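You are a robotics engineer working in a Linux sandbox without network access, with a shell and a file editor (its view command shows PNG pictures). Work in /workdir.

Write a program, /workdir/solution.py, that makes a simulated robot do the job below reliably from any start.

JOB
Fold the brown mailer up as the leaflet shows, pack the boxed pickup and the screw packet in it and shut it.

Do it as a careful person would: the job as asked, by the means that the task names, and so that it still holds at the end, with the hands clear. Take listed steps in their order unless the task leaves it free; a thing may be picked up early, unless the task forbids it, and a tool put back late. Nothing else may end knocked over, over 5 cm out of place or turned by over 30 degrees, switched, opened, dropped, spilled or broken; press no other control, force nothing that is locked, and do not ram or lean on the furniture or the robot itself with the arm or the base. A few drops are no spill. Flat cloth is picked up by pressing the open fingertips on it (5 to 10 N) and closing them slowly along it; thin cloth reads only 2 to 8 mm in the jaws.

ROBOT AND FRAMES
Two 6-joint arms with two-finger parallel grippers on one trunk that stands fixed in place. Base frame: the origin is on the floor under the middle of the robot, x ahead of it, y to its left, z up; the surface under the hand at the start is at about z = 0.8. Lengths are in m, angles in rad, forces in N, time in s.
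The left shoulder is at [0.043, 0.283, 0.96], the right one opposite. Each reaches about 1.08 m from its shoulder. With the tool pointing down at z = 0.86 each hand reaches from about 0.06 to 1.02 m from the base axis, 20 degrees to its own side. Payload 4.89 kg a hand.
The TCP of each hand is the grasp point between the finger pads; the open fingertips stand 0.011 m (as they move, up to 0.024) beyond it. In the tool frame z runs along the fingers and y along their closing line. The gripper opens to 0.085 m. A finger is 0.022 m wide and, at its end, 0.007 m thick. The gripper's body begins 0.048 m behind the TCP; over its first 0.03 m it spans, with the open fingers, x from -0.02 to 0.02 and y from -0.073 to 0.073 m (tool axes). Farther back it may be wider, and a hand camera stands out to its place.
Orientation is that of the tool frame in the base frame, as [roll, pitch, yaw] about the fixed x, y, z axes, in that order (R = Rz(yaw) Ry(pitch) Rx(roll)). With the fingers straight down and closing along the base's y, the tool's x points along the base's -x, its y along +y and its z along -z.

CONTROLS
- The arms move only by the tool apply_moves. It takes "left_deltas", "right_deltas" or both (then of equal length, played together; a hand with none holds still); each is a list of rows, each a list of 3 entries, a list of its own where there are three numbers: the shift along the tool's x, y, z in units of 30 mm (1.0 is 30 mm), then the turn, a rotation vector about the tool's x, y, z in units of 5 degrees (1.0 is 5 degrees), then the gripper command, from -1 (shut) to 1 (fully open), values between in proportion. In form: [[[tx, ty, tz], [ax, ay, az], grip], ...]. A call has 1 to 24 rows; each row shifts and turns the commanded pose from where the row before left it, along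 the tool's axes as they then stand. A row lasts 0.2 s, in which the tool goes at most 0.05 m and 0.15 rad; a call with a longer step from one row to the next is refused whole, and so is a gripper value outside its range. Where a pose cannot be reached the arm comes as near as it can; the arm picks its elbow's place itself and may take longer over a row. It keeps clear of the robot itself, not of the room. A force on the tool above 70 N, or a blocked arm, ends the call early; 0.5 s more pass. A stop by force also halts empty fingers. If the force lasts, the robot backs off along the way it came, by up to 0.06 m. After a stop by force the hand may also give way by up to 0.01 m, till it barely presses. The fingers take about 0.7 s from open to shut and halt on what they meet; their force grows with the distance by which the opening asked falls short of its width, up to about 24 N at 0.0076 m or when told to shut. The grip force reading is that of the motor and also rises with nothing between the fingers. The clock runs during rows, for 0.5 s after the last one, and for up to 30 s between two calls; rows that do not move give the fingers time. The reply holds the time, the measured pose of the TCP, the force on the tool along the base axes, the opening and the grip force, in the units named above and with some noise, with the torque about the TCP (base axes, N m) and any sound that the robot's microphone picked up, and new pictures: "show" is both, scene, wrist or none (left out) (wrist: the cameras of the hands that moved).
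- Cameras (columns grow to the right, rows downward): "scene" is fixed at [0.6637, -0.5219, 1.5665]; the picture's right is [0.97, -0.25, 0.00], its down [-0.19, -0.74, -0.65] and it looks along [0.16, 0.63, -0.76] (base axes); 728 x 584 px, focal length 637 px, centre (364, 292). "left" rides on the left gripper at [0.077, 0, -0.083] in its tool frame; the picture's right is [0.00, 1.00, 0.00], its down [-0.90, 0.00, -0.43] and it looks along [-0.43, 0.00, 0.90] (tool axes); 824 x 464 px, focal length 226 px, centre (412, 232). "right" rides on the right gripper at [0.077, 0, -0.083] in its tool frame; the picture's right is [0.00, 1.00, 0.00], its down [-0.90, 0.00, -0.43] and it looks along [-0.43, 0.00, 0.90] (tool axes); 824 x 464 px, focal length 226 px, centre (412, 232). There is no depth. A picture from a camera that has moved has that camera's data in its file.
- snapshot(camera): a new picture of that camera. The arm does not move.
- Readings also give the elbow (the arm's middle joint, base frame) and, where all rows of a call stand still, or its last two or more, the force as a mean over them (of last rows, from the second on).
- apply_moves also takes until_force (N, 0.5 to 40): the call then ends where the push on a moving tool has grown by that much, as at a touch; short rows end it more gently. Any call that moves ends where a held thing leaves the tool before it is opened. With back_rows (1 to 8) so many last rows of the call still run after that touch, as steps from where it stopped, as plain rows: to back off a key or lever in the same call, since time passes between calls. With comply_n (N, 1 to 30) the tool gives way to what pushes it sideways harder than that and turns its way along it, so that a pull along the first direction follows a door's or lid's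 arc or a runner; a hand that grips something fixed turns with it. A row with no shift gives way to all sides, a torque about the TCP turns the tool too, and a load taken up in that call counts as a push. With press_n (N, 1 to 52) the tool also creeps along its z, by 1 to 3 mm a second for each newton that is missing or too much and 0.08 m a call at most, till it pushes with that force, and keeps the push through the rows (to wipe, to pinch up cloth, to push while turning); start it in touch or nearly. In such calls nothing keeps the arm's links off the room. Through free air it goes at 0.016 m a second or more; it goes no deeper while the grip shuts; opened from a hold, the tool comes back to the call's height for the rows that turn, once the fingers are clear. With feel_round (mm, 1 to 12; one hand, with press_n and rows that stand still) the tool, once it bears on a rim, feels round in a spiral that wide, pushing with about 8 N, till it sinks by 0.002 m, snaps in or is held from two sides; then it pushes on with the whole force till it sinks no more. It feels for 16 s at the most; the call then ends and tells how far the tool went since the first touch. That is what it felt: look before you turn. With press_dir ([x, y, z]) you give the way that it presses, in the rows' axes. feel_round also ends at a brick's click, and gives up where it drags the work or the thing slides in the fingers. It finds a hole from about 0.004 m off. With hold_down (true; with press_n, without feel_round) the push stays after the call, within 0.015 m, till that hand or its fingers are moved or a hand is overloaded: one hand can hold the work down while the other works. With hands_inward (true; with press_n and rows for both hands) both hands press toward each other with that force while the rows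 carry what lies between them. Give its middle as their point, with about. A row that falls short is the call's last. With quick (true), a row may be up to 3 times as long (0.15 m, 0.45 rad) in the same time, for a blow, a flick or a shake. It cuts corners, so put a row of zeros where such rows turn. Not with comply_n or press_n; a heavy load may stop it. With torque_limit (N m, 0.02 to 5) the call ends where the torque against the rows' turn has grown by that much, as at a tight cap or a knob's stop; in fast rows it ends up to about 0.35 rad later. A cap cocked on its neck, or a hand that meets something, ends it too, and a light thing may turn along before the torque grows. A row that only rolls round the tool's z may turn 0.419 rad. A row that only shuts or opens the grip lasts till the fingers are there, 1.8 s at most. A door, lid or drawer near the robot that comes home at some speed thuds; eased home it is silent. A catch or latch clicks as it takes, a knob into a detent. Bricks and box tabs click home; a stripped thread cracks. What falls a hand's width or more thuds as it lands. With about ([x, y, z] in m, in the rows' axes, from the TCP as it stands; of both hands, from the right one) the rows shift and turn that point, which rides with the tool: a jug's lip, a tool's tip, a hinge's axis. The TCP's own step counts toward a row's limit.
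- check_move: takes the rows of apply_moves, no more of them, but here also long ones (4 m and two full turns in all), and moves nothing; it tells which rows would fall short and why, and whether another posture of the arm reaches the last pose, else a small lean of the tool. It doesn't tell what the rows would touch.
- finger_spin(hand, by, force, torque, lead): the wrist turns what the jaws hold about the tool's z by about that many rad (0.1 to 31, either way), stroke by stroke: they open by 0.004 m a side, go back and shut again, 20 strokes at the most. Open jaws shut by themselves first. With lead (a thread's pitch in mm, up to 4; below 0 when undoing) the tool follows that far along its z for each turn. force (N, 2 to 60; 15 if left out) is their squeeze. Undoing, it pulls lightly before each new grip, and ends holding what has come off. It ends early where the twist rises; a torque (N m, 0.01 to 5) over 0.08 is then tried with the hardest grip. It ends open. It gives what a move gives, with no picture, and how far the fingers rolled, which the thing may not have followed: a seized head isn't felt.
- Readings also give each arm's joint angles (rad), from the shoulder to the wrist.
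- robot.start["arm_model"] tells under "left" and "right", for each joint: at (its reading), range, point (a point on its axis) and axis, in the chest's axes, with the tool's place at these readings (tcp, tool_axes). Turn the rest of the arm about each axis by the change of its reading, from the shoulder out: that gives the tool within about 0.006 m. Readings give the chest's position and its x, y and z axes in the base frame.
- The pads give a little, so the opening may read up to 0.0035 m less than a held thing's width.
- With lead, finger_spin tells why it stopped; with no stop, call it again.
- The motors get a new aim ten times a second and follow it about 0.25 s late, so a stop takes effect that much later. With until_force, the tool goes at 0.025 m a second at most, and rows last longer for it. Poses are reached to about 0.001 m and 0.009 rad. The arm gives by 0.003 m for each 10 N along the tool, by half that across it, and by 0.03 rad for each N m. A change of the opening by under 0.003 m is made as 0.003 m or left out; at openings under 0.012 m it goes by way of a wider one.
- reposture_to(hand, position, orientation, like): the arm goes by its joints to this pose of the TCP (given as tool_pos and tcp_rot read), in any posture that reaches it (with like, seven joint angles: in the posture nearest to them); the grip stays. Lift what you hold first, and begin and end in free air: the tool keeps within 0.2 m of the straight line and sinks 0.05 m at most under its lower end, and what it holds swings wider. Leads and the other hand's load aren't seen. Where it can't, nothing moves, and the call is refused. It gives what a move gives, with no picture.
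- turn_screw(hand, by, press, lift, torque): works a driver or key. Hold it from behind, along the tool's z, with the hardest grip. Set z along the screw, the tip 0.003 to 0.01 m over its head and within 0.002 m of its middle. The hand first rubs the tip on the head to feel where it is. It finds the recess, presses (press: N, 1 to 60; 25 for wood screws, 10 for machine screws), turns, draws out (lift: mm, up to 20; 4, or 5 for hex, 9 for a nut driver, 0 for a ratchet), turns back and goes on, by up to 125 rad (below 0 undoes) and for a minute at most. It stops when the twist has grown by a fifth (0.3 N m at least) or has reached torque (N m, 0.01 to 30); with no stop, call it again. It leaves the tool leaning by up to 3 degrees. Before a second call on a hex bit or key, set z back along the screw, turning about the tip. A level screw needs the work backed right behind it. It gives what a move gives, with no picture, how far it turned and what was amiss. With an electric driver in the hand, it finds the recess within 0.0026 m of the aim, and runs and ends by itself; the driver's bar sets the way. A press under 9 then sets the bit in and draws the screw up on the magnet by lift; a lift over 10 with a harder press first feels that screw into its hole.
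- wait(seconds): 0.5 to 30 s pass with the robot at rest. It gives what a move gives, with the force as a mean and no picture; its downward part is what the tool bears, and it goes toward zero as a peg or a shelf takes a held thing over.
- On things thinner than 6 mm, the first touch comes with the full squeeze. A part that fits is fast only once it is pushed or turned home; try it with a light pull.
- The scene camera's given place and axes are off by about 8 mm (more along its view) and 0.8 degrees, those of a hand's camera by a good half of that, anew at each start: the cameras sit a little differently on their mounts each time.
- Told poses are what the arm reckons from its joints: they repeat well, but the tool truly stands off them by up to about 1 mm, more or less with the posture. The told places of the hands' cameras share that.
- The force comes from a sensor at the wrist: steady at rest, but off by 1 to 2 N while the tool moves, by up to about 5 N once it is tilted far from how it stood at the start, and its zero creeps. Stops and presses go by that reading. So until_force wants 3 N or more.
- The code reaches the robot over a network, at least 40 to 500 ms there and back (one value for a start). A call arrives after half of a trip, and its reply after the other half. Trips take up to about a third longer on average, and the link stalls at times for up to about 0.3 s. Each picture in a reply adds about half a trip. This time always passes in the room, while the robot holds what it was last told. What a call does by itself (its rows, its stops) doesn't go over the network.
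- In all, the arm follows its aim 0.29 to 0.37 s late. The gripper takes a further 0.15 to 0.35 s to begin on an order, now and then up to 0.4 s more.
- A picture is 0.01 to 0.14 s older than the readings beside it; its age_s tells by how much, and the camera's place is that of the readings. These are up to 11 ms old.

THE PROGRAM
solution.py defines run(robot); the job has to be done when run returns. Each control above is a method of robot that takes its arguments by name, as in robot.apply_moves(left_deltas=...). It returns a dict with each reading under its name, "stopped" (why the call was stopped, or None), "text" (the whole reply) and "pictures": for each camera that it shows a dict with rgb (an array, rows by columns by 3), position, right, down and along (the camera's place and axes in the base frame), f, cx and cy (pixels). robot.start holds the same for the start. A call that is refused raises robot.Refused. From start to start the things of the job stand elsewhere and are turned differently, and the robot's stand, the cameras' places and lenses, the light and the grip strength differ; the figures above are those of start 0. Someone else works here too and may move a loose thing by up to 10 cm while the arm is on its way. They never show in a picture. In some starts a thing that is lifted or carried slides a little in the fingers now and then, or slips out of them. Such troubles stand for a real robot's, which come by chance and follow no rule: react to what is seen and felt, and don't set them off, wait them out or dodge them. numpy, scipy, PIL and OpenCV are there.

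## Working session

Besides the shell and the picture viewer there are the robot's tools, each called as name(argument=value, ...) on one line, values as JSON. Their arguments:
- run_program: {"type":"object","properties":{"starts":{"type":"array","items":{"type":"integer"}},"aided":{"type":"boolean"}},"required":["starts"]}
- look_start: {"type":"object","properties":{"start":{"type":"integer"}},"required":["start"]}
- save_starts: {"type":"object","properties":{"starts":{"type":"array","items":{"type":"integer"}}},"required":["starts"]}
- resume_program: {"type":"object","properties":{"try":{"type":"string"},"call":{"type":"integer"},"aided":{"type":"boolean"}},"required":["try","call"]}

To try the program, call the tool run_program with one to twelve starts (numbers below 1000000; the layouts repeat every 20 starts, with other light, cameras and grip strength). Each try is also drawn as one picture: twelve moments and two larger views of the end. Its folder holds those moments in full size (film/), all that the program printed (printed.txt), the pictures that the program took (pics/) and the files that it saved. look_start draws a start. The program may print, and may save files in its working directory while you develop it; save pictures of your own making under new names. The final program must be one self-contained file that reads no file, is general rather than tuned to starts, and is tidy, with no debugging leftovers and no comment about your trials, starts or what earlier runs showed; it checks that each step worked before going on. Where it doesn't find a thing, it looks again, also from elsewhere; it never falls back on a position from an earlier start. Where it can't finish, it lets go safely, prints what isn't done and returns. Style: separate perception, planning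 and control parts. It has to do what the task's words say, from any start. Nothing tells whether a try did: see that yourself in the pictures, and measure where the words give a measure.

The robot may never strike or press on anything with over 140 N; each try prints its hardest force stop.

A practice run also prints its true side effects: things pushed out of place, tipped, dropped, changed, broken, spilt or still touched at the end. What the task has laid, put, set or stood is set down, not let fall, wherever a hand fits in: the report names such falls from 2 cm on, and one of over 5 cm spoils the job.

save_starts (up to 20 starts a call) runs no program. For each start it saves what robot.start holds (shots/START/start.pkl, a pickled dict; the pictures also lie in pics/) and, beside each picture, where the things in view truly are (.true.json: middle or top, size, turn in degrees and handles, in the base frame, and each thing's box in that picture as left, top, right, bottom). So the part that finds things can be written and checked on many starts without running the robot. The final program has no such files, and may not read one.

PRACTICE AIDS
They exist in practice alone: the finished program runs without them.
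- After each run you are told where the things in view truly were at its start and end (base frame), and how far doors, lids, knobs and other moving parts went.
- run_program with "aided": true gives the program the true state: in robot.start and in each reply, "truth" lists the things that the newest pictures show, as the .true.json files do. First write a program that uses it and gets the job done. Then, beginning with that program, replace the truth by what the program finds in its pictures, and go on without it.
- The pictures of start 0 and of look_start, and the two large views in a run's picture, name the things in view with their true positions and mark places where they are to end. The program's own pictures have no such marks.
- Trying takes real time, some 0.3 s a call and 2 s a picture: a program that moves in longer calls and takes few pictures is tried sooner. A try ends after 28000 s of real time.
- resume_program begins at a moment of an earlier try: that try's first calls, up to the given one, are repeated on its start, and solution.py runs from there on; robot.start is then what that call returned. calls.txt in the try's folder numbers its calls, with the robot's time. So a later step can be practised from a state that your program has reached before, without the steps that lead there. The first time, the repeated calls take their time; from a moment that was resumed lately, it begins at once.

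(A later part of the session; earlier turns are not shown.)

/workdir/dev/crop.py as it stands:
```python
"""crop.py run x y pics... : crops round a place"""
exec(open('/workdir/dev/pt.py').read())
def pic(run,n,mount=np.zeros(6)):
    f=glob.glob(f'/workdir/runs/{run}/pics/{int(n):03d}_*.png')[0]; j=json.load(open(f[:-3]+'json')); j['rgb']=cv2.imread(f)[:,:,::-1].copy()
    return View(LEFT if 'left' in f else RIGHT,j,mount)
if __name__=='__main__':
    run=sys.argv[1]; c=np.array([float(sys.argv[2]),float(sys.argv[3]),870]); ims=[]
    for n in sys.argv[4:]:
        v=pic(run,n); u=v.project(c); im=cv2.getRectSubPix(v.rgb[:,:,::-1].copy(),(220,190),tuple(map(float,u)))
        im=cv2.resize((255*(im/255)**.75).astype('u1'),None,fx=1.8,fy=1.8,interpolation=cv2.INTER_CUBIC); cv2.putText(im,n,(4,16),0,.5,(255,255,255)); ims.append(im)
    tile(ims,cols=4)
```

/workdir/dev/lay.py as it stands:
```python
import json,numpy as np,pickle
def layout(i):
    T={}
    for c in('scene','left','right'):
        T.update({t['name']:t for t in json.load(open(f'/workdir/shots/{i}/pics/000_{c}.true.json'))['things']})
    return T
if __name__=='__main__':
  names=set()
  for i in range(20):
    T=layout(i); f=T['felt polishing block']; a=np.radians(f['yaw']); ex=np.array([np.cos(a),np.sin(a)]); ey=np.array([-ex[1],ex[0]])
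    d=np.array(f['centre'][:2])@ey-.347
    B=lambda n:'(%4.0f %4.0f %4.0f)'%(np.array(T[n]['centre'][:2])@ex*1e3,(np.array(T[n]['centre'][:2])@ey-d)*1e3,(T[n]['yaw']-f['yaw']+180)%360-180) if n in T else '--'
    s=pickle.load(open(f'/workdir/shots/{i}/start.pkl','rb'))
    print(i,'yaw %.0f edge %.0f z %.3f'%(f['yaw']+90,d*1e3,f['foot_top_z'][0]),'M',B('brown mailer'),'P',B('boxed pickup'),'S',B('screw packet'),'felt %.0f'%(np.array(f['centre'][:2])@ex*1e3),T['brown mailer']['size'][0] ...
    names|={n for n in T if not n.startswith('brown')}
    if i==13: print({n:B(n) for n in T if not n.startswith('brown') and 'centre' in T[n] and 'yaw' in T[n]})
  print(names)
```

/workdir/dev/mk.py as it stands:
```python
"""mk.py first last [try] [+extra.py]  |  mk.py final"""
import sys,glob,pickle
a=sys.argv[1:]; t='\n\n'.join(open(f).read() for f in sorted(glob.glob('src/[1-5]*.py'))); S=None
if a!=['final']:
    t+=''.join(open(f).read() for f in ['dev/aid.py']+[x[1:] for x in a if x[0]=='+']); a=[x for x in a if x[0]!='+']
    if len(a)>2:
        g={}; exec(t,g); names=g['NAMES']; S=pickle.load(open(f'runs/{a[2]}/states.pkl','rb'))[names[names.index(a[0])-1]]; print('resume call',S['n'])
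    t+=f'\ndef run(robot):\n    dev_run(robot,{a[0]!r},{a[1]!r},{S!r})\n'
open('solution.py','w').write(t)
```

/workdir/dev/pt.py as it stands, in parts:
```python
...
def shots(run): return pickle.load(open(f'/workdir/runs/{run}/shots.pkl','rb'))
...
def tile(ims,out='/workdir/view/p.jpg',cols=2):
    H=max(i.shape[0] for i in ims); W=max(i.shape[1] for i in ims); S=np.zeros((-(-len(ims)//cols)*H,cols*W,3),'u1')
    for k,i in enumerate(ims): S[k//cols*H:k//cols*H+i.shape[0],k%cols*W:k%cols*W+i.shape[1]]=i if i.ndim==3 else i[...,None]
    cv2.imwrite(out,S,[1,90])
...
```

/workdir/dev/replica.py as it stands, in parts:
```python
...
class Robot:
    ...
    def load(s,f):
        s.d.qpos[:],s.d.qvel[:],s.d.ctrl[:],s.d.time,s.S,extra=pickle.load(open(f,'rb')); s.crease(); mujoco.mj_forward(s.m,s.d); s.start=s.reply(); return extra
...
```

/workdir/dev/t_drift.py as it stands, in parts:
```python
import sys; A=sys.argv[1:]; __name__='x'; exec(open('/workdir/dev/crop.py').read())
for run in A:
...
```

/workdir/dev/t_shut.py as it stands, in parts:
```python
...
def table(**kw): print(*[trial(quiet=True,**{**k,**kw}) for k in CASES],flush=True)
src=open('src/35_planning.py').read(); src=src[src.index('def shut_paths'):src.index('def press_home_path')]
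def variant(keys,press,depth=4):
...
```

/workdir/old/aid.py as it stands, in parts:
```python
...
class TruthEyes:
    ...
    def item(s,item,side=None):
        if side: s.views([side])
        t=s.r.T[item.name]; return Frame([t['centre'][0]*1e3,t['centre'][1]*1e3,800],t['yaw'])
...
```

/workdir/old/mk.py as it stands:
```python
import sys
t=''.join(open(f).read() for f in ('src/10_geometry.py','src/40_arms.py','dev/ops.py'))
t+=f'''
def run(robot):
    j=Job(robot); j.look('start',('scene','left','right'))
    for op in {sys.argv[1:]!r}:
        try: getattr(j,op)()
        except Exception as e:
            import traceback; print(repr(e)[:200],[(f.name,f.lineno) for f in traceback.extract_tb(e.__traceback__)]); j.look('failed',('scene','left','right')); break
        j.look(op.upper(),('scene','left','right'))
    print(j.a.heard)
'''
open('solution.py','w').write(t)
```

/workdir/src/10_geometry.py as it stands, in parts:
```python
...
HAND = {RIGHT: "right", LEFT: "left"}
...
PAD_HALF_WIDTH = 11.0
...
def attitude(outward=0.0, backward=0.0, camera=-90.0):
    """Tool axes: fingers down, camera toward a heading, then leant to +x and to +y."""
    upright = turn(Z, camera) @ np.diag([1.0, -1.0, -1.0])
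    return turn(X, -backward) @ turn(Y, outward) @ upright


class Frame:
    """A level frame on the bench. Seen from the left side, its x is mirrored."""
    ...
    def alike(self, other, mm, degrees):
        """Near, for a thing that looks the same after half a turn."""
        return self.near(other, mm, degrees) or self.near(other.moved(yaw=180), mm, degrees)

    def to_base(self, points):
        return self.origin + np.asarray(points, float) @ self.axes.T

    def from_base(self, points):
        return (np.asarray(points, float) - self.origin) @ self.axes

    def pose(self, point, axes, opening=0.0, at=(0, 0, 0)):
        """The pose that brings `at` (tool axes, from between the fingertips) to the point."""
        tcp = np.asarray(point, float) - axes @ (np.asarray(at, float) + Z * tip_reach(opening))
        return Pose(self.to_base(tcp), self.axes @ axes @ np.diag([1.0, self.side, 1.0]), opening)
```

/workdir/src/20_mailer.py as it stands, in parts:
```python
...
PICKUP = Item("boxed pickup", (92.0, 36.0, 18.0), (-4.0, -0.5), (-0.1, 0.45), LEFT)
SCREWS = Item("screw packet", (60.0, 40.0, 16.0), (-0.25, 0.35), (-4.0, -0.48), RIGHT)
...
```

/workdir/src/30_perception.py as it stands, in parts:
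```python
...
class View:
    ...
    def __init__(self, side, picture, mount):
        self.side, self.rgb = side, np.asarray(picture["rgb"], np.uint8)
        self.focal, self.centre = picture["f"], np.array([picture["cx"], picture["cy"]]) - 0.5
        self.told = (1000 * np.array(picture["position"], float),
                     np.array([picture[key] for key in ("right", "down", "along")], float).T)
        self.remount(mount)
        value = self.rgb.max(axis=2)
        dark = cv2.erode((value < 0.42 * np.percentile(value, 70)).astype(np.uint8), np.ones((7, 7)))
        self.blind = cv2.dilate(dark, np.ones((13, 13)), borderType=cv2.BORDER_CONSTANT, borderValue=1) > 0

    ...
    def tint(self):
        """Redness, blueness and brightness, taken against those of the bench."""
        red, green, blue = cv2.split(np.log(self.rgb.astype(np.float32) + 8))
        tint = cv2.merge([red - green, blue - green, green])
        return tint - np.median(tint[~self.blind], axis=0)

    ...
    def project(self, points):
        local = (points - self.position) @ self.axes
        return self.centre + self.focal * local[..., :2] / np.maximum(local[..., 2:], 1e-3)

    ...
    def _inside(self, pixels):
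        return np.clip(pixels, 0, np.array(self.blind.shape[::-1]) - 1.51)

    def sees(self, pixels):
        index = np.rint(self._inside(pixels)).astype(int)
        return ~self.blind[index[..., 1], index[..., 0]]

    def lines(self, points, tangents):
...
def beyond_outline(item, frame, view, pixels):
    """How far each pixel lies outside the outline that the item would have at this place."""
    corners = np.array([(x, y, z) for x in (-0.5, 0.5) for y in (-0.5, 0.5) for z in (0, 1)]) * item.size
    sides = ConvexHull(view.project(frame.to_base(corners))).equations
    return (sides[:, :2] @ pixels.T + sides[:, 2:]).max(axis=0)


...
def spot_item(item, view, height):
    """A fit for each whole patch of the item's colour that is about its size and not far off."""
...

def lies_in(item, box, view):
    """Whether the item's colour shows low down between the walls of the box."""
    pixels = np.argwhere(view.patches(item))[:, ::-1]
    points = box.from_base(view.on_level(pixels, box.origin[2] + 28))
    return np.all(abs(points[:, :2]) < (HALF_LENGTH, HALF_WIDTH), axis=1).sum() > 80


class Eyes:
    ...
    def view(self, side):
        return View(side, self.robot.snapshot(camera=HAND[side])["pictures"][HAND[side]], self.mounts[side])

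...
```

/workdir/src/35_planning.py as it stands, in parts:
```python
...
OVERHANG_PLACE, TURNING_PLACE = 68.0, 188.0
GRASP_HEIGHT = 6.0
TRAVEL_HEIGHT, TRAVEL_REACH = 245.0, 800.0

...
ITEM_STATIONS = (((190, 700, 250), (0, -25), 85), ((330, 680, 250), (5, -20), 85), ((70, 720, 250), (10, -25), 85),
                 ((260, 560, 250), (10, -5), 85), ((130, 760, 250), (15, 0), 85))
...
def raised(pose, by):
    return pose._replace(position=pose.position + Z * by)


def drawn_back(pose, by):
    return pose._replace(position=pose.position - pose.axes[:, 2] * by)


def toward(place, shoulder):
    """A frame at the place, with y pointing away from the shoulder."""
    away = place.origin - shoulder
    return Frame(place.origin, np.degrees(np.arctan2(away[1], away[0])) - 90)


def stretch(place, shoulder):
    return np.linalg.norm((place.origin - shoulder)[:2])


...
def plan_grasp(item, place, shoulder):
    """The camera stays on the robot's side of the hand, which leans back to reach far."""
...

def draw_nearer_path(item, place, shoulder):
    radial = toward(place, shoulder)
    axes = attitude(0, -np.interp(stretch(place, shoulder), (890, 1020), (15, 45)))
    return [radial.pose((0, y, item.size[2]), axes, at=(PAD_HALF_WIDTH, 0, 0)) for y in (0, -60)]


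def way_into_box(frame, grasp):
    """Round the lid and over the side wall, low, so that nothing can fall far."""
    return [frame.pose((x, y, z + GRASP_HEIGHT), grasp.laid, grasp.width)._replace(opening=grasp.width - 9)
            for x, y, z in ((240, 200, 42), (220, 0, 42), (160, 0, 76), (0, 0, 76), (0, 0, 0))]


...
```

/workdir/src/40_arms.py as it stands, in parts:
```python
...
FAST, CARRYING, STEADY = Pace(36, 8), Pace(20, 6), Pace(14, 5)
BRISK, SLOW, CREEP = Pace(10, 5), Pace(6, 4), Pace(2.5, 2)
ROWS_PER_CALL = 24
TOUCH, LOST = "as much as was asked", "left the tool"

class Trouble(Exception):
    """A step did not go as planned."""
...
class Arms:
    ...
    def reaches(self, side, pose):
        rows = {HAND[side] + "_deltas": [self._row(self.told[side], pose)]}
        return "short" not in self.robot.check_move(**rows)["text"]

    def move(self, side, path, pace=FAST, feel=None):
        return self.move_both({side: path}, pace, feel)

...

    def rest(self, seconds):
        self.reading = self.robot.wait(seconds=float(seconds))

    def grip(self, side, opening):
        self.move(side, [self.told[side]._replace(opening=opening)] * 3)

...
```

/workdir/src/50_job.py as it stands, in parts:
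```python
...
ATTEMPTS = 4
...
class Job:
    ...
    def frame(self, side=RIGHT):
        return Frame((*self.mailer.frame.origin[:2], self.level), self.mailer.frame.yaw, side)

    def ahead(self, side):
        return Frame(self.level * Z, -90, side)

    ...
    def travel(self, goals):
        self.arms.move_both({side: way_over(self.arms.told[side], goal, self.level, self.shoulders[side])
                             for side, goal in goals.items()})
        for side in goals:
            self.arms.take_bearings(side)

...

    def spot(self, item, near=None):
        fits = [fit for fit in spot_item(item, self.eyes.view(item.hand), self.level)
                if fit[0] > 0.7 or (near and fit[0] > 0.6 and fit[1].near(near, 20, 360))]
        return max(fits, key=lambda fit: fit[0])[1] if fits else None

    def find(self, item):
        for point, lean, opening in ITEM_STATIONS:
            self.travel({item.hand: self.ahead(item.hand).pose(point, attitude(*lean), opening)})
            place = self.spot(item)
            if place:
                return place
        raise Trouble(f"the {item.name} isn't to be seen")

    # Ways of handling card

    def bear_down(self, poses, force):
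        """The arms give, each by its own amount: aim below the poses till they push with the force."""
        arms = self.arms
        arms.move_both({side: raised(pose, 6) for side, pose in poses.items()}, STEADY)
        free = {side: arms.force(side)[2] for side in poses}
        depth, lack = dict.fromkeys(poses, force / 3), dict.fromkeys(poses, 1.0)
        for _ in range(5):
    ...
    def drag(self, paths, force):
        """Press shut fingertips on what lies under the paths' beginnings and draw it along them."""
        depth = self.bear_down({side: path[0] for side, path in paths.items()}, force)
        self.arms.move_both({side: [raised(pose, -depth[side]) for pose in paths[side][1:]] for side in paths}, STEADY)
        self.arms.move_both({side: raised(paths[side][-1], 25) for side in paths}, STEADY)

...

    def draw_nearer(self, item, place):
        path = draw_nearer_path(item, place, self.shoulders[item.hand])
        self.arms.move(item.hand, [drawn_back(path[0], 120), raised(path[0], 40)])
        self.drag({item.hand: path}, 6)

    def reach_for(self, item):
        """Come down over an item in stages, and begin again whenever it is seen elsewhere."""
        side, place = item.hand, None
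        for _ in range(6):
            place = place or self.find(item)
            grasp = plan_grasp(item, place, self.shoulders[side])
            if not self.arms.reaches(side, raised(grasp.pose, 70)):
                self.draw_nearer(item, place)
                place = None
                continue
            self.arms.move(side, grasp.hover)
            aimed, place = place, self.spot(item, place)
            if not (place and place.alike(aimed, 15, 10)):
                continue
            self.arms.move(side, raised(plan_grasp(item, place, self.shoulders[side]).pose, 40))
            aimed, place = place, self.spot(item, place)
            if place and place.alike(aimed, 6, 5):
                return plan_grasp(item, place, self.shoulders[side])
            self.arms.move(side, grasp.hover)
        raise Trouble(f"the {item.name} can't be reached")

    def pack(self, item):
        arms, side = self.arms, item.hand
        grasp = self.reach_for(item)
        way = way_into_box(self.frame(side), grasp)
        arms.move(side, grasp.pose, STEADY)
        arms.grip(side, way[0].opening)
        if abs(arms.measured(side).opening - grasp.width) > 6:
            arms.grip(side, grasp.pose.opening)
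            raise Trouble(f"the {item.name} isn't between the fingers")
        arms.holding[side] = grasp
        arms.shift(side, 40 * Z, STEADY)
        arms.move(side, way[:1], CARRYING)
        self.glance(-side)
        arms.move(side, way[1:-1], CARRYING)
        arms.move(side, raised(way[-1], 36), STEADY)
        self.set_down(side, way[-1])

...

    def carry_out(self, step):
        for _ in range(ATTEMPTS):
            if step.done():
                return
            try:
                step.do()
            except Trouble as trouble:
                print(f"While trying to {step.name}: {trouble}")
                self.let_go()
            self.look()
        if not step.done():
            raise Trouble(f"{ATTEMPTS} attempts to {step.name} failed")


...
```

```bash
cd /workdir
python3 - <<'E'
import re
p='/workdir/src/30_perception.py'; s=open(p).read()
s=s.replace('''def lies_in(item, box, view):''','''def clutter_around(item, place, view):
    """Points of the bench near the item at which the picture shows something else than bare wood."""
    axis = np.arange(-220, 221, 4)
    points = place.to_base(axis[:, None, None] * X + axis[:, None] * Y).reshape(-1, 3)
    pixels = view.project(points)
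    strange = cv2.medianBlur(np.linalg.norm(cv2.blur(view.tint, (3, 3))[..., :2], axis=2), 5) > 0.3
    return points[view.read(strange, pixels) & (beyond_outline(item, place, view, pixels) > 4)]


def lies_in(item, box, view):''')
s=s.replace('''    def sees(self, pixels):
        index = np.rint(self._inside(pixels)).astype(int)
        return ~self.blind[index[..., 1], index[..., 0]]
''','''    def read(self, image, pixels):
        index = np.rint(self._inside(pixels)).astype(int)
        return image[index[..., 1], index[..., 0]]

    def sees(self, pixels):
        return ~self.read(self.blind, pixels)
''')
open(p,'w').write(s)
E
cat > dev/t_clutter.py <<'E'
import sys; A=sys.argv[1:]; __name__='x'; exec(open('/workdir/dev/crop.py').read())
ims=[]
for run in sorted(r for r in os.listdir('runs') if r[:3] in A):
    out=[]
    for it in (PICKUP,SCREWS):
        cams=[]
        for pt,lean,op in ITEM_STATIONS:
            p=Frame((0,0,800),-90,it.hand).pose(pt,attitude(*lean),op); cams.append(p.position+p.axes@(77,0,-83))
        last=None
        for f in sorted(glob.glob(f'runs/{run}/pics/*_{HAND[it.hand]}.json')):
            d=np.linalg.norm(np.array(cams)-1e3*np.array(json.load(open(f))['position']),axis=1)
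            if d.min()>16: continue
            v=pic(run,os.path.basename(f)[:3]); fits=[x for x in spot_item(it,v,800) if x[0]>.7]
            if not fits: out.append('%s st%d none'%(it.name[0],d.argmin())); continue
            pl=max(fits,key=lambda x:x[0])[1]
            if last and last.alike(pl,8,8): continue
            last=pl; C=clutter_around(it,pl,v); sh=np.array([60,-420*it.hand,960]); g=plan_grasp(it,pl,sh)
            ey=g.pose.axes[:,1]; ex=np.cross(ey,Z); L=sum(it.size[:2])-g.width; r=C-pl.origin
            e=np.sort(np.hypot(r@ex/(L/2+30),r@ey/88)); dd=np.sort(np.linalg.norm(r,axis=1))
            out.append('%s st%d '%(it.name[0],d.argmin())+('e %.2f/%.2f d %.0f'%(e[0],e[5],dd[5]) if len(e)>5 else 'free'))
            R=toward(pl,sh); ax=np.arange(-160,160,2.); G=R.to_base(ax[None,:,None]*X-ax[:,None,None]*Y); uv=v.project(G).astype('f4')
            im=cv2.remap(v.rgb[:,:,::-1].copy(),uv[...,0],uv[...,1],1)
            px=lambda P:np.rint(R.from_base(P)[...,:2]*(.5,-.5)+80).astype(int)
            for q in px(C):
                if 0<=q.min() and q.max()<160: im[q[1],q[0]]=(0,0,255)
            t=np.linspace(0,2*np.pi,40)[:,None]; cv2.polylines(im,[px(pl.origin+np.cos(t)*ex*(L/2+30)+np.sin(t)*ey*88)],True,(0,255,0))
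            cv2.putText(im,run[9:],(2,155),0,.4,(255,255,255)); ims.append(im)
    print(run[9:],' | '.join(out))
tile(ims,cols=8)
E
python3 dev/t_clutter.py 070 071 072
```

```text
45019 b st0 e 1.59/1.65 d 137 | s st0 e 2.10/2.16 d 110
50017 b st0 e 1.63/1.69 d 145 | b st0 e 2.30/2.36 d 202 | s st0 e 1.45/1.50 d 85
51012 b st0 e 1.43/1.49 d 128 | s st0 e 1.68/1.72 d 88
52005 b st0 e 1.41/1.43 d 124 | b st0 e 2.09/2.11 d 185 | s st0 e 1.83/1.86 d 113
53009 b st0 e 1.37/1.40 d 120 | s st0 e 2.16/2.20 d 131
54014 b st0 e 1.50/1.55 d 136 | s st0 e 1.55/1.60 d 81
55018 b st0 e 1.85/1.90 d 144 | b st0 e 2.27/2.32 d 199 | s st0 e 1.43/1.47 d 81
56013 b st0 e 1.59/1.64 d 129 | s st0 e 1.94/1.98 d 120
60000 b st0 e 2.05/2.07 d 158 | s st0 e 1.08/1.12 d 57
61001 b st0 e 1.80/1.82 d 140 | s st0 e 2.10/2.15 d 125
62002 b st0 e 1.66/1.69 d 132 | s st0 e 0.92/0.96 d 63
63003 b st0 e 1.21/1.26 d 100 | s st0 e 1.92/1.93 d 97
64004 b st0 e 1.91/1.94 d 170 | s st0 e 2.35/2.40 d 137
65015 b st0 e 1.93/2.00 d 175 | s st0 e 2.49/2.56 d 130
70006 b st0 e 2.71/2.76 d 219 | s st0 e 2.19/2.22 d 147
71007 b st0 e 1.34/1.40 d 108 | b st0 none | b st1 none | b st2 none | b st3 e 2.36/2.52 d 192 | s st0 e 1.75/1.80 d 102
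72008 b st0 e 1.46/1.47 d 129 | b st0 e 0.73/0.77 d 68
73010 b st0 e 1.65/1.68 d 145 | s st0 e 1.70/1.73 d 97
74011 b st0 e 1.83/1.87 d 144 | s st0 e 1.95/1.99 d 120
75016 b st0 e 2.54/2.64 d 217 | s st0 e 1.05/1.08 d 63
```

View /workdir/view/p.jpg

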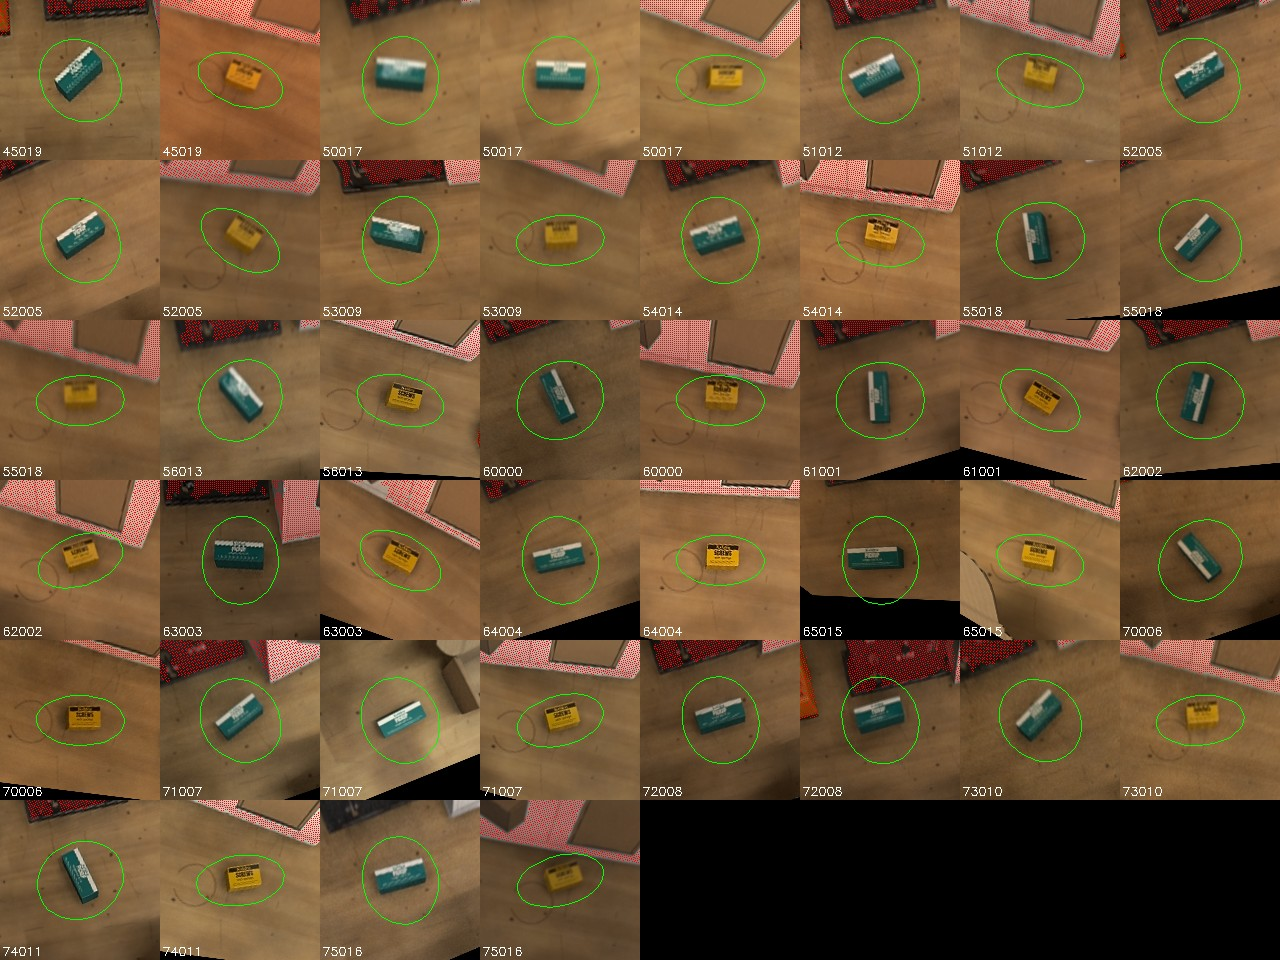

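```bash
cd /workdir && cat > dev/t_clutter2.py <<'E'
import sys; A=sys.argv[1:]; __name__='x'; exec(open('/workdir/dev/crop.py').read())
np.set_printoptions(precision=2)
R=[]
for run in sorted(r for r in os.listdir('runs') if r[:3] in A):
    for it in (PICKUP,SCREWS):
        pt,lean,op=ITEM_STATIONS[0]; p=Frame((0,0,800),-90,it.hand).pose(pt,attitude(*lean),op); cam=p.position+p.axes@(77,0,-83)
        for f in sorted(glob.glob(f'runs/{run}/pics/*_{HAND[it.hand]}.json')):
            if np.linalg.norm(cam-1e3*np.array(json.load(open(f))['position']))>16: continue
            v=pic(run,os.path.basename(f)[:3]); fits=[x for x in spot_item(it,v,800) if x[0]>.7]
            if not fits: continue
            pl=max(fits,key=lambda x:x[0])[1]; R.append((run,os.path.basename(f)[:3],it.name,pl.origin,pl.yaw)); break
pickle.dump(R,open('/tmp/stations.pkl','wb')); print(len(R))
E
python3 dev/t_clutter2.py 059 060 064 065 066 070 071 072
cat > /tmp/t3.py <<'E'
import sys; __name__='x'; exec(open('/workdir/dev/crop.py').read())
np.set_printoptions(precision=2)
out={PICKUP:[],SCREWS:[]}
for run,n,name,o,yaw in pickle.load(open('/tmp/stations.pkl','rb')):
    it=PICKUP if name[0]=='b' else SCREWS; v=pic(run,n); pl=Frame(o,yaw); Rf=Frame(o,-90)
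    ax=np.arange(-200,201,3.); G=(ax[:,None,None]*X+ax[:,None]*Y).reshape(-1,3); px=v.project(Rf.to_base(G))
    t=v.read(cv2.medianBlur(v.tint.astype('f4'),5),px); ok=beyond_outline(it,pl,v,px)>4; r=np.hypot(G[:,0],G[:,1])
    near=ok&(r<90)&(G[:,1]<30); t=t-np.median(t[ok&(r<90)],axis=0); c=np.hypot(t[:,0],t[:,1])
    far=ok&(G[:,1]>50)&(abs(G[:,0])<120)&((t[:,2]<-.5) if it is PICKUP else (t[:,2]>.35))
    q=np.linalg.norm(t*(1,1,.5),axis=1)
    if far.sum()>20: out[it].append([np.sort(c[near])[-6],np.sort(t[near,2])[5],np.sort(t[near,2])[-6],np.sort(q[near])[-6],np.percentile(c[far],30),np.median(t[far,2]),np.percentile(q[far],30)])
for it,a in out.items():
    print(it.name,len(a),'bench chroma, dark, bright, q | obstacle chroma, value, q'); print(np.percentile(a,[0,5,50,95,100],axis=0))
E
python3 /tmp/t3.py
```

```text
113
boxed pickup 56 bench chroma, dark, bright, q | obstacle chroma, value, q
[[ 0.03 -0.44  0.07  0.06  0.26 -1.06  0.48]
 [ 0.04 -0.4   0.1   0.07  0.32 -1.01  0.54]
 [ 0.05 -0.24  0.13  0.12  0.35 -0.91  0.57]
 [ 0.06 -0.11  0.2   0.2   0.37 -0.8   0.62]
 [ 0.07 -0.09  0.25  0.22  0.38 -0.76  0.63]]
screw packet 55 bench chroma, dark, bright, q | obstacle chroma, value, q
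[[ 0.04 -0.48  0.08  0.06  0.37  0.35  0.44]
 [ 0.04 -0.36  0.09  0.08  0.38  0.48  0.44]
 [ 0.05 -0.24  0.13  0.12  0.39  0.56  0.47]
 [ 0.06 -0.13  0.19  0.18  0.4   0.65  0.5 ]
 [ 0.07 -0.12  0.23  0.24  0.47  0.68  0.51]]
```

```bash
cd /workdir && python3 - <<'E'
p='/workdir/src/30_perception.py'; s=open(p).read()
a=s.index('def clutter_around'); b=s.index('def lies_in')
s=s[:a]+'''def clutter_around(item, place, view):
    """Points of the bench near the item at which the picture shows something other than bare wood."""
    axis = np.arange(-220, 221, 4)
    points = place.to_base(axis[:, None, None] * X + axis[:, None] * Y).reshape(-1, 3)
    points = points[beyond_outline(item, place, view, view.project(points)) > 4]
    tint = view.read(cv2.medianBlur(view.tint, 5), view.project(points))
    wood = np.median(tint[np.linalg.norm(points - place.origin, axis=1) < 110], axis=0)
    return points[np.linalg.norm((tint - wood) * (1, 1, 0.25), axis=1) > 0.21]


'''+s[b:]
open(p,'w').write(s)
E
python3 dev/t_clutter.py 060 064 065 066 | cut -c1-150;  python3 dev/t_clutter.py 071 072 | cut -c1-150
```

```text
1002 b st0 e 1.59/1.62 d 129 | b st0 e 1.66/1.74 d 151 | s st0 e 0.85/0.90 d 59
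10916 b st0 e 1.54/1.59 d 140
12018 b st0 e 1.89/1.94 d 148 | s st0 e 1.32/1.38 d 77
13119 b st0 e 1.48/1.51 d 126 | b st0 e 2.21/2.24 d 186 | b st0 e 1.38/1.41 d 116 | b st0 e 2.13/2.17 d 176 | s st0 e 2.07/2.08 d 105
2104 b st0 e 1.77/1.80 d 157 | s st0 e 2.38/2.41 d 132
3206 b st0 e 2.60/2.63 d 208 | s st0 e 2.23/2.26 d 145
4309 
5410 b st0 e 1.59/1.61 d 139 | b st0 e 2.26/2.29 d 199 | s st0 e 1.66/1.71 d 96
6511 
7613 b st0 e 1.46/1.48 d 117 | s st0 e 2.01/2.04 d 120
8714 b st0 e 1.36/1.39 d 122 | s st0 e 1.52/1.54 d 79
9815 b st0 e 1.79/1.82 d 160 | s st0 e 2.42/2.48 d 126
10916 b st0 e 1.55/1.59 d 139 | s st0 e 0.99/1.04 d 61
20002 b st0 e 1.59/1.61 d 128 | s st0 e 0.90/0.93 d 62
21010 b st0 e 1.53/1.58 d 137 | s st0 e 1.65/1.68 d 93
22015 b st0 e 1.79/1.82 d 160 | s st0 e 2.46/2.49 d 128
23003 b st0 e 1.20/1.24 d 98 | s st0 e 1.84/1.85 d 93
24004 b st0 e 1.84/1.88 d 162 | s st0 e 2.42/2.46 d 133
4309 b st0 e 1.28/1.30 d 112 | s st0 e 2.07/2.11 d 125
6511 b st0 e 1.84/1.86 d 142 | s st0 e 1.86/1.90 d 115
30000 b st0 e 2.05/2.07 d 158 | s st0 e 0.99/1.08 d 57
31001 b st0 e 1.65/1.69 d 130 | s st0 e 2.16/2.18 d 124
32005 b st0 e 1.28/1.32 d 115 | s st0 e 1.71/1.74 d 109
33006 b st0 e 2.67/2.69 d 213 | s st0 e 2.23/2.26 d 144
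34007 b st0 e 1.34/1.39 d 107 | s st0 e 1.74/1.77 d 100
35008 b st0 e 1.41/1.46 d 128 | s st0 e 1.84/1.87 d 96
40012 b st0 e 1.34/1.39 d 121 | s st0 e 1.60/1.61 d 82
41013 b st0 e 1.44/1.48 d 118 | s st0 e 1.95/1.99 d 116
42014 b st0 e 1.33/1.37 d 120 | s st0 e 1.52/1.53 d 78
43017 b st0 e 1.50/1.54 d 132 | b st0 e 2.21/2.24 d 193 | s st0 e 1.44/1.47 d 82
44018 b st0 e 1.84/1.90 d 144 | s st0 e 1.30/1.35 d 75
45019 b st0 e 1.48/1.51 d 126 | b st0 e 2.20/2.24 d 187
60000 b st0 e 2.00/2.01 d 153 | s st0 e 1.01/1.08 d 57
61001 b st0 e 1.70/1.72 d 132 | s st0 e 2.10/2.14 d 122
62002 b st0 e 1.57/1.61 d 127 | s st0 e 0.87/0.91 d 61
63003 b st0 e 1.17/1.21 d 95 | s st0 e 1.84/1.85 d 93
64004 b st0 e 1.83/1.86 d 162 | s st0 e 2.37/2.40 d 133
65015 b st0 e 1.86/1.88 d 164 | s st0 e 2.45/2.48 d 128
70006 b st0 e 1.96/2.00 d 152 | s st0 e 2.19/2.22 d 146
71007 b st0 e 1.28/1.33 d 103 | b st0 none | b st1 none | b st2 none | b st3 e 1.53/1.58 d 121 | s st0 e 1.73/1.75 d 99
72008 b st0 e 1.41/1.42 d 125 | b st0 e 0.68/0.71 d 62
73010 b st0 e 1.54/1.57 d 135 | s st0 e 1.62/1.66 d 92
74011 b st0 e 1.77/1.79 d 137 | s st0 e 1.90/1.94 d 118
75016 b st0 e 1.56/1.60 d 140 | s st0 e 0.96/0.99 d 59
```

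View /workdir/view/p.jpg

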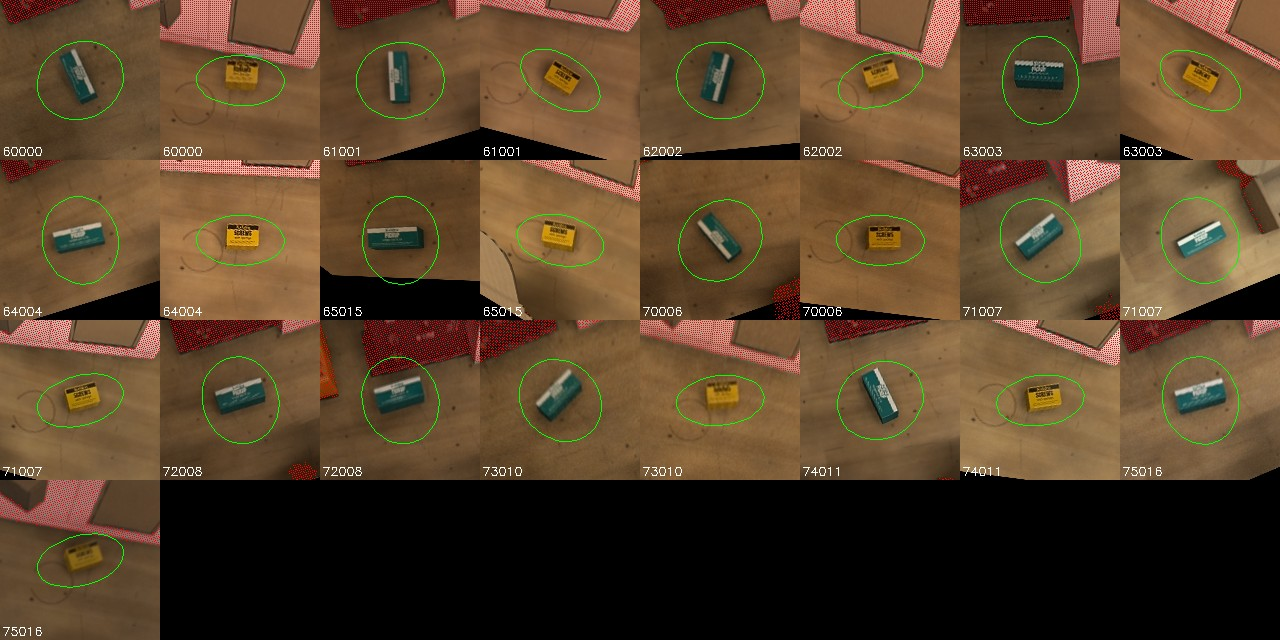

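```bash
cd /workdir && python3 - <<'E'
def edit(p,*pairs):
    s=open(p).read()
    for a,b in pairs:
        assert s.count(a)==1,a
        s=s.replace(a,b)
    open(p,'w').write(s)
edit('src/30_perception.py',
('''def clutter_around(item, place, view):''','''def locate_item(item, view, height, near=None):
    """The item's place, or None. Near where it was seen before, a fainter fit will do."""
    fits = [fit for fit in spot_item(item, view, height)
            if fit[0] > 0.7 or (near and fit[0] > 0.6 and fit[1].near(near, 20, 360))]
    return max(fits, key=lambda fit: fit[0])[1] if fits else None


def clutter_around(item, place, view):'''))
edit('src/35_planning.py',
('''def draw_nearer_path(item, place, shoulder):
    radial = toward(place, shoulder)
    axes = attitude(0, -np.interp(stretch(place, shoulder), (890, 1020), (15, 45)))
    return [radial.pose((0, y, item.size[2]), axes, at=(PAD_HALF_WIDTH, 0, 0)) for y in (0, -60)]
''','''def hemmed_in(item, place, clutter, shoulder):
    """Whether anything stands so close behind the item that the open gripper might meet it."""
    grasp = plan_grasp(item, place, shoulder)
    behind = clutter[toward(place, shoulder).from_base(clutter)[:, 1] > -20] - place.origin
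    closing, length = grasp.pose.axes[:, 1], sum(item.size[:2]) - grasp.width
    room = np.hypot(behind @ closing / GRIPPER_ROOM, behind @ np.cross(closing, Z) / (length / 2 + 30))
    return np.sum(room < 1) > 5


def draw_nearer_path(item, place, shoulder):
    radial = toward(place, shoulder)
    axes = attitude(0, -np.interp(stretch(place, shoulder), (933, 1020), (25, 45)))
    return [radial.pose((0, y, item.size[2]), axes, at=(PAD_HALF_WIDTH, 0, 0)) for y in (-5, -65)]
'''),
('GRASP_HEIGHT = 6.0\n','GRASP_HEIGHT, GRIPPER_ROOM = 6.0, 88.0\n'))
edit('src/40_arms.py',
('TOUCH, LOST = "as much as was asked", "left the tool"','TOUCH, LOST, KNOCK = "as much as was asked", "left the tool", "passed its limit"'),
('''    def rest(self, seconds):''','''    def feel_way(self, side, pose):
        """Go slowly to the pose and return True; at a touch, come back and return False."""
        start = self.told[side]
        touched = self.move(side, pose, SLOW, feel=5)
        if touched:
            self.move(side, start, STEADY)
        return not touched

    def rest(self, seconds):'''))
s=open('src/50_job.py').read()
edit('src/50_job.py',
(s[s.index('    def spot(self'):s.index('    # Ways of handling card')],'''    def spot(self, item, near):
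        return locate_item(item, self.eyes.view(item.hand), self.level, near)

    def find(self, item):
        """The item's place, and the points around it where other things stand."""
        for point, lean, opening in ITEM_STATIONS:
            self.travel({item.hand: self.ahead(item.hand).pose(point, attitude(*lean), opening)})
            view = self.eyes.view(item.hand)
            place = locate_item(item, view, self.level)
            if place:
                return place, clutter_around(item, place, view)
        raise Trouble(f"the {item.name} isn't to be seen")

'''),
(s[s.index('    def draw_nearer(self'):s.index('        arms.grip(side, way[0].opening)')],'''    def draw_nearer(self, item, place):
        path = draw_nearer_path(item, place, self.shoulders[item.hand])
        self.arms.move(item.hand, [drawn_back(path[0], 120)] * 3)
        if not self.arms.feel_way(item.hand, drawn_back(path[0], 15)):
            raise Trouble(f"something is in the way to the {item.name}")
        self.drag({item.hand: path}, 6)

    def reach_for(self, item):
        """Come down over an item in stages, by feel. One that is too far or hemmed in is drawn out first."""
        arms, side, shoulder = self.arms, item.hand, self.shoulders[item.hand]
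        place, free = None, True
        for _ in range(7):
            if not place:
                place, clutter = self.find(item)
            grasp = plan_grasp(item, place, shoulder)
            at_the_back = self.frame().from_base(place.origin)[1] > 210
            tight = at_the_back and (not free or hemmed_in(item, place, clutter, shoulder))
            if tight or not arms.reaches(side, raised(grasp.pose, 70)):
                self.draw_nearer(item, place)
                place, free = None, True
                continue
            arms.move(side, grasp.hover)
            for height, mm, degrees in ((40, 15, 10), (0, 6, 5)):
                aimed, place = place, self.spot(item, place)
                if not (place and place.alike(aimed, mm, degrees)):
                    break
                grasp = plan_grasp(item, place, shoulder)
                free = arms.feel_way(side, raised(grasp.pose, height))
                if not free:
                    place = None
                    break
            else:
                return grasp
            arms.move(side, grasp.hover)
        raise Trouble(f"the {item.name} can't be reached")

    def pack(self, item):
        arms, side = self.arms, item.hand
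        grasp = self.reach_for(item)
        way = way_into_box(self.frame(side), grasp)
'''),
('''    def carry_out(self, step):
        for _ in range(ATTEMPTS):''','''    def carry_out(self, step):
        knocks = 0
        for _ in range(ATTEMPTS):'''),
('''            except Trouble as trouble:
                print(f"While''','''            except Trouble as trouble:
                knocks += KNOCK in str(trouble)
                if knocks > 1:
                    raise
                print(f"While'''))
E
grep -n check_move runs/072_start72008/calls.txt; sed -n 360,378p runs/072_start72008/calls.txt; ls runs/*/states.pkl | tail -5
```

```text
368:368 1064.7 s check_move
376:376 1079.9 s check_move
390:390 1109.1 s check_move
404:404 1139.0 s check_move
418:418 1168.5 s check_move
360 1049.3 s apply_moves
361 1049.7 s snapshot
362 1050.4 s snapshot
363 1052.9 s apply_moves
364 1053.5 s snapshot
365 1054.3 s snapshot
366 1063.4 s apply_moves
367 1063.9 s snapshot
368 1064.7 s check_move
369 1068.6 s apply_moves
370 1069.0 s snapshot
371 1071.2 s apply_moves
372 1071.8 s snapshot
373 1074.0 s apply_moves
374 1078.5 s apply_moves
375 1079.1 s snapshot
376 1079.9 s check_move
377 1083.5 s apply_moves
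378 1084.0 s snapshot
runs/054_start25/states.pkl
runs/055_start25/states.pkl
runs/056_start25/states.pkl
runs/057_start25/states.pkl
runs/058_start25/states.pkl
```

```bash
cd /workdir && ls runs/051*/states.pkl | head -3; python3 dev/mkr.py 072_start72008 365 bend 051_start0 | head -1 && python3 dev/mk.py pack1 pack2 072_start72008 && python3 - <<'E'
__name__='x'; exec(open('/workdir/dev/crop.py').read())
def tri(obs):
    A=np.zeros((3,3)); b=np.zeros(3)
    for n,uv in obs:
        v=pic('072_start72008',n); d=v.axes@np.r_[(np.array(uv)-v.centre)/v.focal,1]; d/=np.linalg.norm(d); M=np.eye(3)-np.outer(d,d); A+=M; b+=M@v.position
    return np.linalg.solve(A,b)
print('tuner top corner',tri([(475,(588,270)),(472,(402,316))]),'switch tip',tri([(475,(480,232)),(472,(388,238))]))
E
```

```text
runs/051_start0/states.pkl
runs/051_start10/states.pkl
runs/051_start11/states.pkl
[511.6  -1.1 800.9] -91.5911722593697 {'fw': 90, 'bw': 90, 'l': -33, 'tf': 0, 'rfe': 92, 'rbe': 84, 'row': 89, 'rwt': 97, 'riw': 93, 'rlw': 0, 'lfe': 89, 'lbe': 84, 'low': 88, 'lwt': 96, 'liw': 92, 'llw': 0}
resume call 365
tuner top corner [915.2 184.1 973.4] switch tip [901.5 148.3 852.6]
```

resume_program(try="072_start72008", call=365, aided=true)

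```text
start 72008: the program ran to its end; ended at 1264 s after 92 calls; force stops 0; side effects: none; picture: runs/073_start72008/film.png
truly, at the start (base frame, m): brown mailer middle [0.621, -0.18, 0.801], turned -65.0 degrees; boxed pickup middle [0.813, 0.12, 0.809], turned -96.0 degrees; brown mailer inside top [0.625, -0.178, 0.803], turned -65.0 degrees; screw packet middle [0.787, -0.29, 0.808], turned -101.0 degrees; brown mailer left inner wall middle [0.543, -0.015, 0.801], turned to -0.0 degrees (shut 90.0, open 0.0); brown mailer right front ear middle [0.599, -0.307, 0.801], turned to -0.0 degrees (shut 90.0, open 0.0); brown mailer left wall top middle [0.557, -0.044, 0.801], turned to -0.0 degrees (shut 90.0, open 0.0); brown mailer left back ear middle [0.644, -0.053, 0.801], turned to 0.0 degrees (shut 90.0, open 0.0); brown mailer front wall middle [0.553, -0.212, 0.801], turned to -0.0 degrees (shut 90.0, open 0.0); brown mailer left outer wall middle [0.571, -0.073, 0.801], turned to -0.0 degrees (shut 90.0, open 0.0); brown mailer left lid wing middle [0.715, -0.027, 0.801], turned to 0.0 degrees (shut 90.0, open 0.0); brown mailer right outer wall middle [0.671, -0.287, 0.801], turned to -0.0 degrees (shut 90.0, open 0.0); brown mailer right wall top middle [0.685, -0.317, 0.801], turned to -0.0 degrees (shut 90.0, open 0.0); brown mailer right inner wall middle [0.699, -0.346, 0.801], turned to -0.0 degrees (shut 90.0, open 0.0); brown mailer left front ear middle [0.509, -0.117, 0.801], turned to -0.0 degrees (shut 90.0, open 0.0); felt polishing block middle [0.578, -0.541, 0.818], turned -96.0 degrees
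truly, at the end (base frame, m): brown mailer middle [0.515, -0.001, 0.801], turned -91.0 degrees; boxed pickup middle [0.514, -0.001, 0.812], turned -92.0 degrees; brown mailer inside top [0.519, -0.001, 0.803], turned -91.0 degrees; screw packet middle [0.515, -0.003, 0.829], turned -91.0 degrees; brown mailer right lid wing middle [0.584, -0.101, 0.898], turned to 0.3 degrees (shut 90.0, open 0.0); brown mailer left lid wing middle [0.588, 0.096, 0.898], turned to 0.0 degrees (shut 90.0, open 0.0); brown mailer left wall top middle [0.517, 0.084, 0.86], turned to 90.7 degrees (shut 90.0, open 0.0); brown mailer right wall top middle [0.514, -0.086, 0.861], turned to 89.9 degrees (shut 90.0, open 0.0); brown mailer tuck flap middle [0.624, -0.003, 0.959], turned to -1.5 degrees (shut 90.0, open 0.0); brown mailer right back ear middle [0.54, -0.087, 0.83], turned to 89.4 degrees (shut 90.0, open 0.0); brown mailer left back ear middle [0.544, 0.084, 0.83], turned to 89.4 degrees (shut 90.0, open 0.0); brown mailer left outer wall middle [0.517, 0.088, 0.831], turned to 89.5 degrees (shut 90.0, open 0.0); brown mailer right outer wall middle [0.514, -0.089, 0.831], turned to 89.5 degrees (shut 90.0, open 0.0); brown mailer left inner wall middle [0.517, 0.081, 0.832], turned to 88.6 degrees (shut 90.0, open 0.0); brown mailer right inner wall middle [0.514, -0.082, 0.832], turned to 89.4 degrees (shut 90.0, open 0.0); brown mailer left front ear middle [0.491, 0.085, 0.83], turned to 89.4 degrees (shut 90.0, open 0.0)
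truly, parts that move: brown mailer left inner wall turns from 90 (shut) to 0 (open) degrees: -0 at the start, -0 to 100.6 on the way, 88.6 at the end; brown mailer right front ear turns from 90 (shut) to 0 (open) degrees: -0 at the start, -27.9 to 162 on the way, 89.4 at the end; brown mailer left wall top turns from 90 (shut) to 0 (open) degrees: -0 at the start, -0.4 to 98.9 on the way, 90.7 at the end; brown mailer left back ear turns from 90 (shut) to 0 (open) degrees: 0 at the start, -23.5 to 166.9 on the way, 89.4 at the end; brown mailer front wall turns from 90 (shut) to 0 (open) degrees: -0 at the start, -0 to 146.9 on the way, 89.6 at the end; brown mailer left outer wall turns from 90 (shut) to 0 (open) degrees: -0 at the start, -0.7 to 90.4 on the way, 89.5 at the end; brown mailer left lid wing turns from 90 (shut) to 0 (open) degrees: 0 at the start, 0 to 0.1 on the way, 0 at the end; brown mailer right outer wall turns from 90 (shut) to 0 (open) degrees: -0 at the start, -0 to 90.4 on the way, 89.5 at the end
While trying to pack the boxed pickup: stopped in row 17 (left hand): the held thing left the tool; the commanded pose is now the measured one
pack1 #403 #395 lost; pack1 #433 d(0 4 -0); pack2 #457;
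```

```bash
cd /workdir && python3 dev/mk.py final && cat > dev/t_log.py <<'E'
import pickle,sys,numpy as np
run=sys.argv[1]; a,b=int(sys.argv[2]),int(sys.argv[3]); h=sys.argv[4] if len(sys.argv)>4 else 'left'; name='boxed pickup' if h=='left' else 'screw packet'
L=pickle.load(open(f'runs/{run}/log.pkl','rb')); S=pickle.load(open(f'runs/{run}/shots.pkl','rb')); ev=[]
for n,tag,o in L: ev.append((n,'%s F%s w%.0f %s'%(np.round(1e3*np.array(o[h+'_tool_pos'])).astype(int).tolist(),np.round(o[h+'_force']).astype(int).tolist(),1e3*o[h+'_width'],(o['stopped'] or '')[:50])))
for s in S:
    if s['camera']==h: t=s['truth'].get(name); sw=s['truth'].get('bench tuner switch'); ev.append((s['n'],'   pic %s sw %s'%(t and (t['centre'],t['yaw'],t['tilt']),sw and sw['now'])))
for n,t in sorted(ev):
    if a<=n<=b: print(n,t)
E
python3 dev/t_log.py 073_start72008 365 428
```

```text
366 [696, 190, 1060] F[0, 0, 0] w85 
367    pic ([0.813, 0.12, 0.809], -96.0, 0) sw None
369 [773, 129, 959] F[0, 1, 1] w62 
370    pic ([0.813, 0.12, 0.809], -96.0, 0) sw -0.0
371 [812, 120, 869] F[0, 1, 1] w62 
372    pic ([0.882, 0.157, 0.809], -93.0, 0) sw -0.0
373 [774, 128, 959] F[0, 1, 0] w62 
374 [696, 190, 1060] F[1, 0, 0] w84 
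375    pic ([0.882, 0.157, 0.809], -93.0, 0) sw None
376 [826, 165, 953] F[0, 0, 1] w0 
377 [869, 158, 858] F[0, 0, 1] w0 
378 [875, 157, 851] F[0, 0, 1] w0 
379 [875, 157, 845] F[0, 0, 4] w0 
380 [875, 157, 845] F[-1, 0, 7] w0 
381 [817, 166, 845] F[4, -1, 8] w0 
382 [816, 167, 870] F[1, 0, 0] w0 
383 [695, 190, 1061] F[1, 0, 0] w85 
384    pic ([0.826, 0.168, 0.809], -77.0, 0) sw None
386 [787, 174, 959] F[0, 1, 0] w62 
387    pic ([0.826, 0.168, 0.809], -77.0, 0) sw -0.0
388 [826, 169, 869] F[0, 1, 0] w62 
389    pic ([0.826, 0.168, 0.809], -77.0, 0) sw -0.0
390 [827, 169, 830] F[0, 1, 1] w62 
391 [826, 169, 829] F[1, 1, 1] w36 
392 [826, 169, 869] F[0, 1, -1] w36 
393 [718, 234, 871] F[1, 0, -1] w36 
395 [514, 140, 906] F[0, 1, 0] w27 stopped in row 17 (left hand): the held thing left
396 [514, 140, 906] F[0, 1, 0] w27 
397 [515, 141, 976] F[0, 1, 0] w27 
398 [474, 204, 1015] F[2, 0, 0] w0 
400    pic ([0.515, 0.177, 0.809], -91.0, 0) sw None
401 [560, 204, 1017] F[2, 0, 0] w0 
403    pic ([0.515, 0.177, 0.809], -91.0, 0) sw None
404 [695, 190, 1060] F[0, 0, 0] w85 
405    pic ([0.515, 0.177, 0.809], -91.0, 0) sw None
406 [676, 331, 1060] F[1, 0, 0] w85 
407    pic ([0.515, 0.177, 0.809], -91.0, 0) sw None
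408 [715, 72, 1060] F[0, 0, 0] w85 
409    pic ([0.515, 0.177, 0.809], -91.0, 0) sw None
410 [559, 262, 1060] F[1, 0, 0] w85 
411    pic ([0.515, 0.177, 0.809], -91.0, 0) sw None
413 [477, 185, 960] F[0, 1, 0] w62 
414    pic ([0.515, 0.177, 0.809], -91.0, 0) sw None
415 [516, 177, 869] F[0, 1, 0] w62 
416    pic ([0.515, 0.177, 0.809], -91.0, 0) sw None
417 [517, 177, 830] F[0, 1, 1] w62 
418 [517, 177, 830] F[0, 1, 1] w36 
419 [517, 177, 869] F[0, 1, -1] w36 
420 [719, 234, 871] F[0, 1, -1] w36 
422 [512, -2, 905] F[0, 1, -1] w36 
423 [513, -2, 866] F[0, 1, 0] w36 
424 [513, -2, 840] F[0, 1, 0] w36 stopped in row 13 (left hand): the force on the to
425 [512, -1, 842] F[0, 1, -1] w36 
426 [512, -1, 842] F[0, 0, 0] w40 
427 [513, -1, 902] F[0, 1, 0] w40 
428 [475, 205, 1015] F[2, 0, 0] w0 
```

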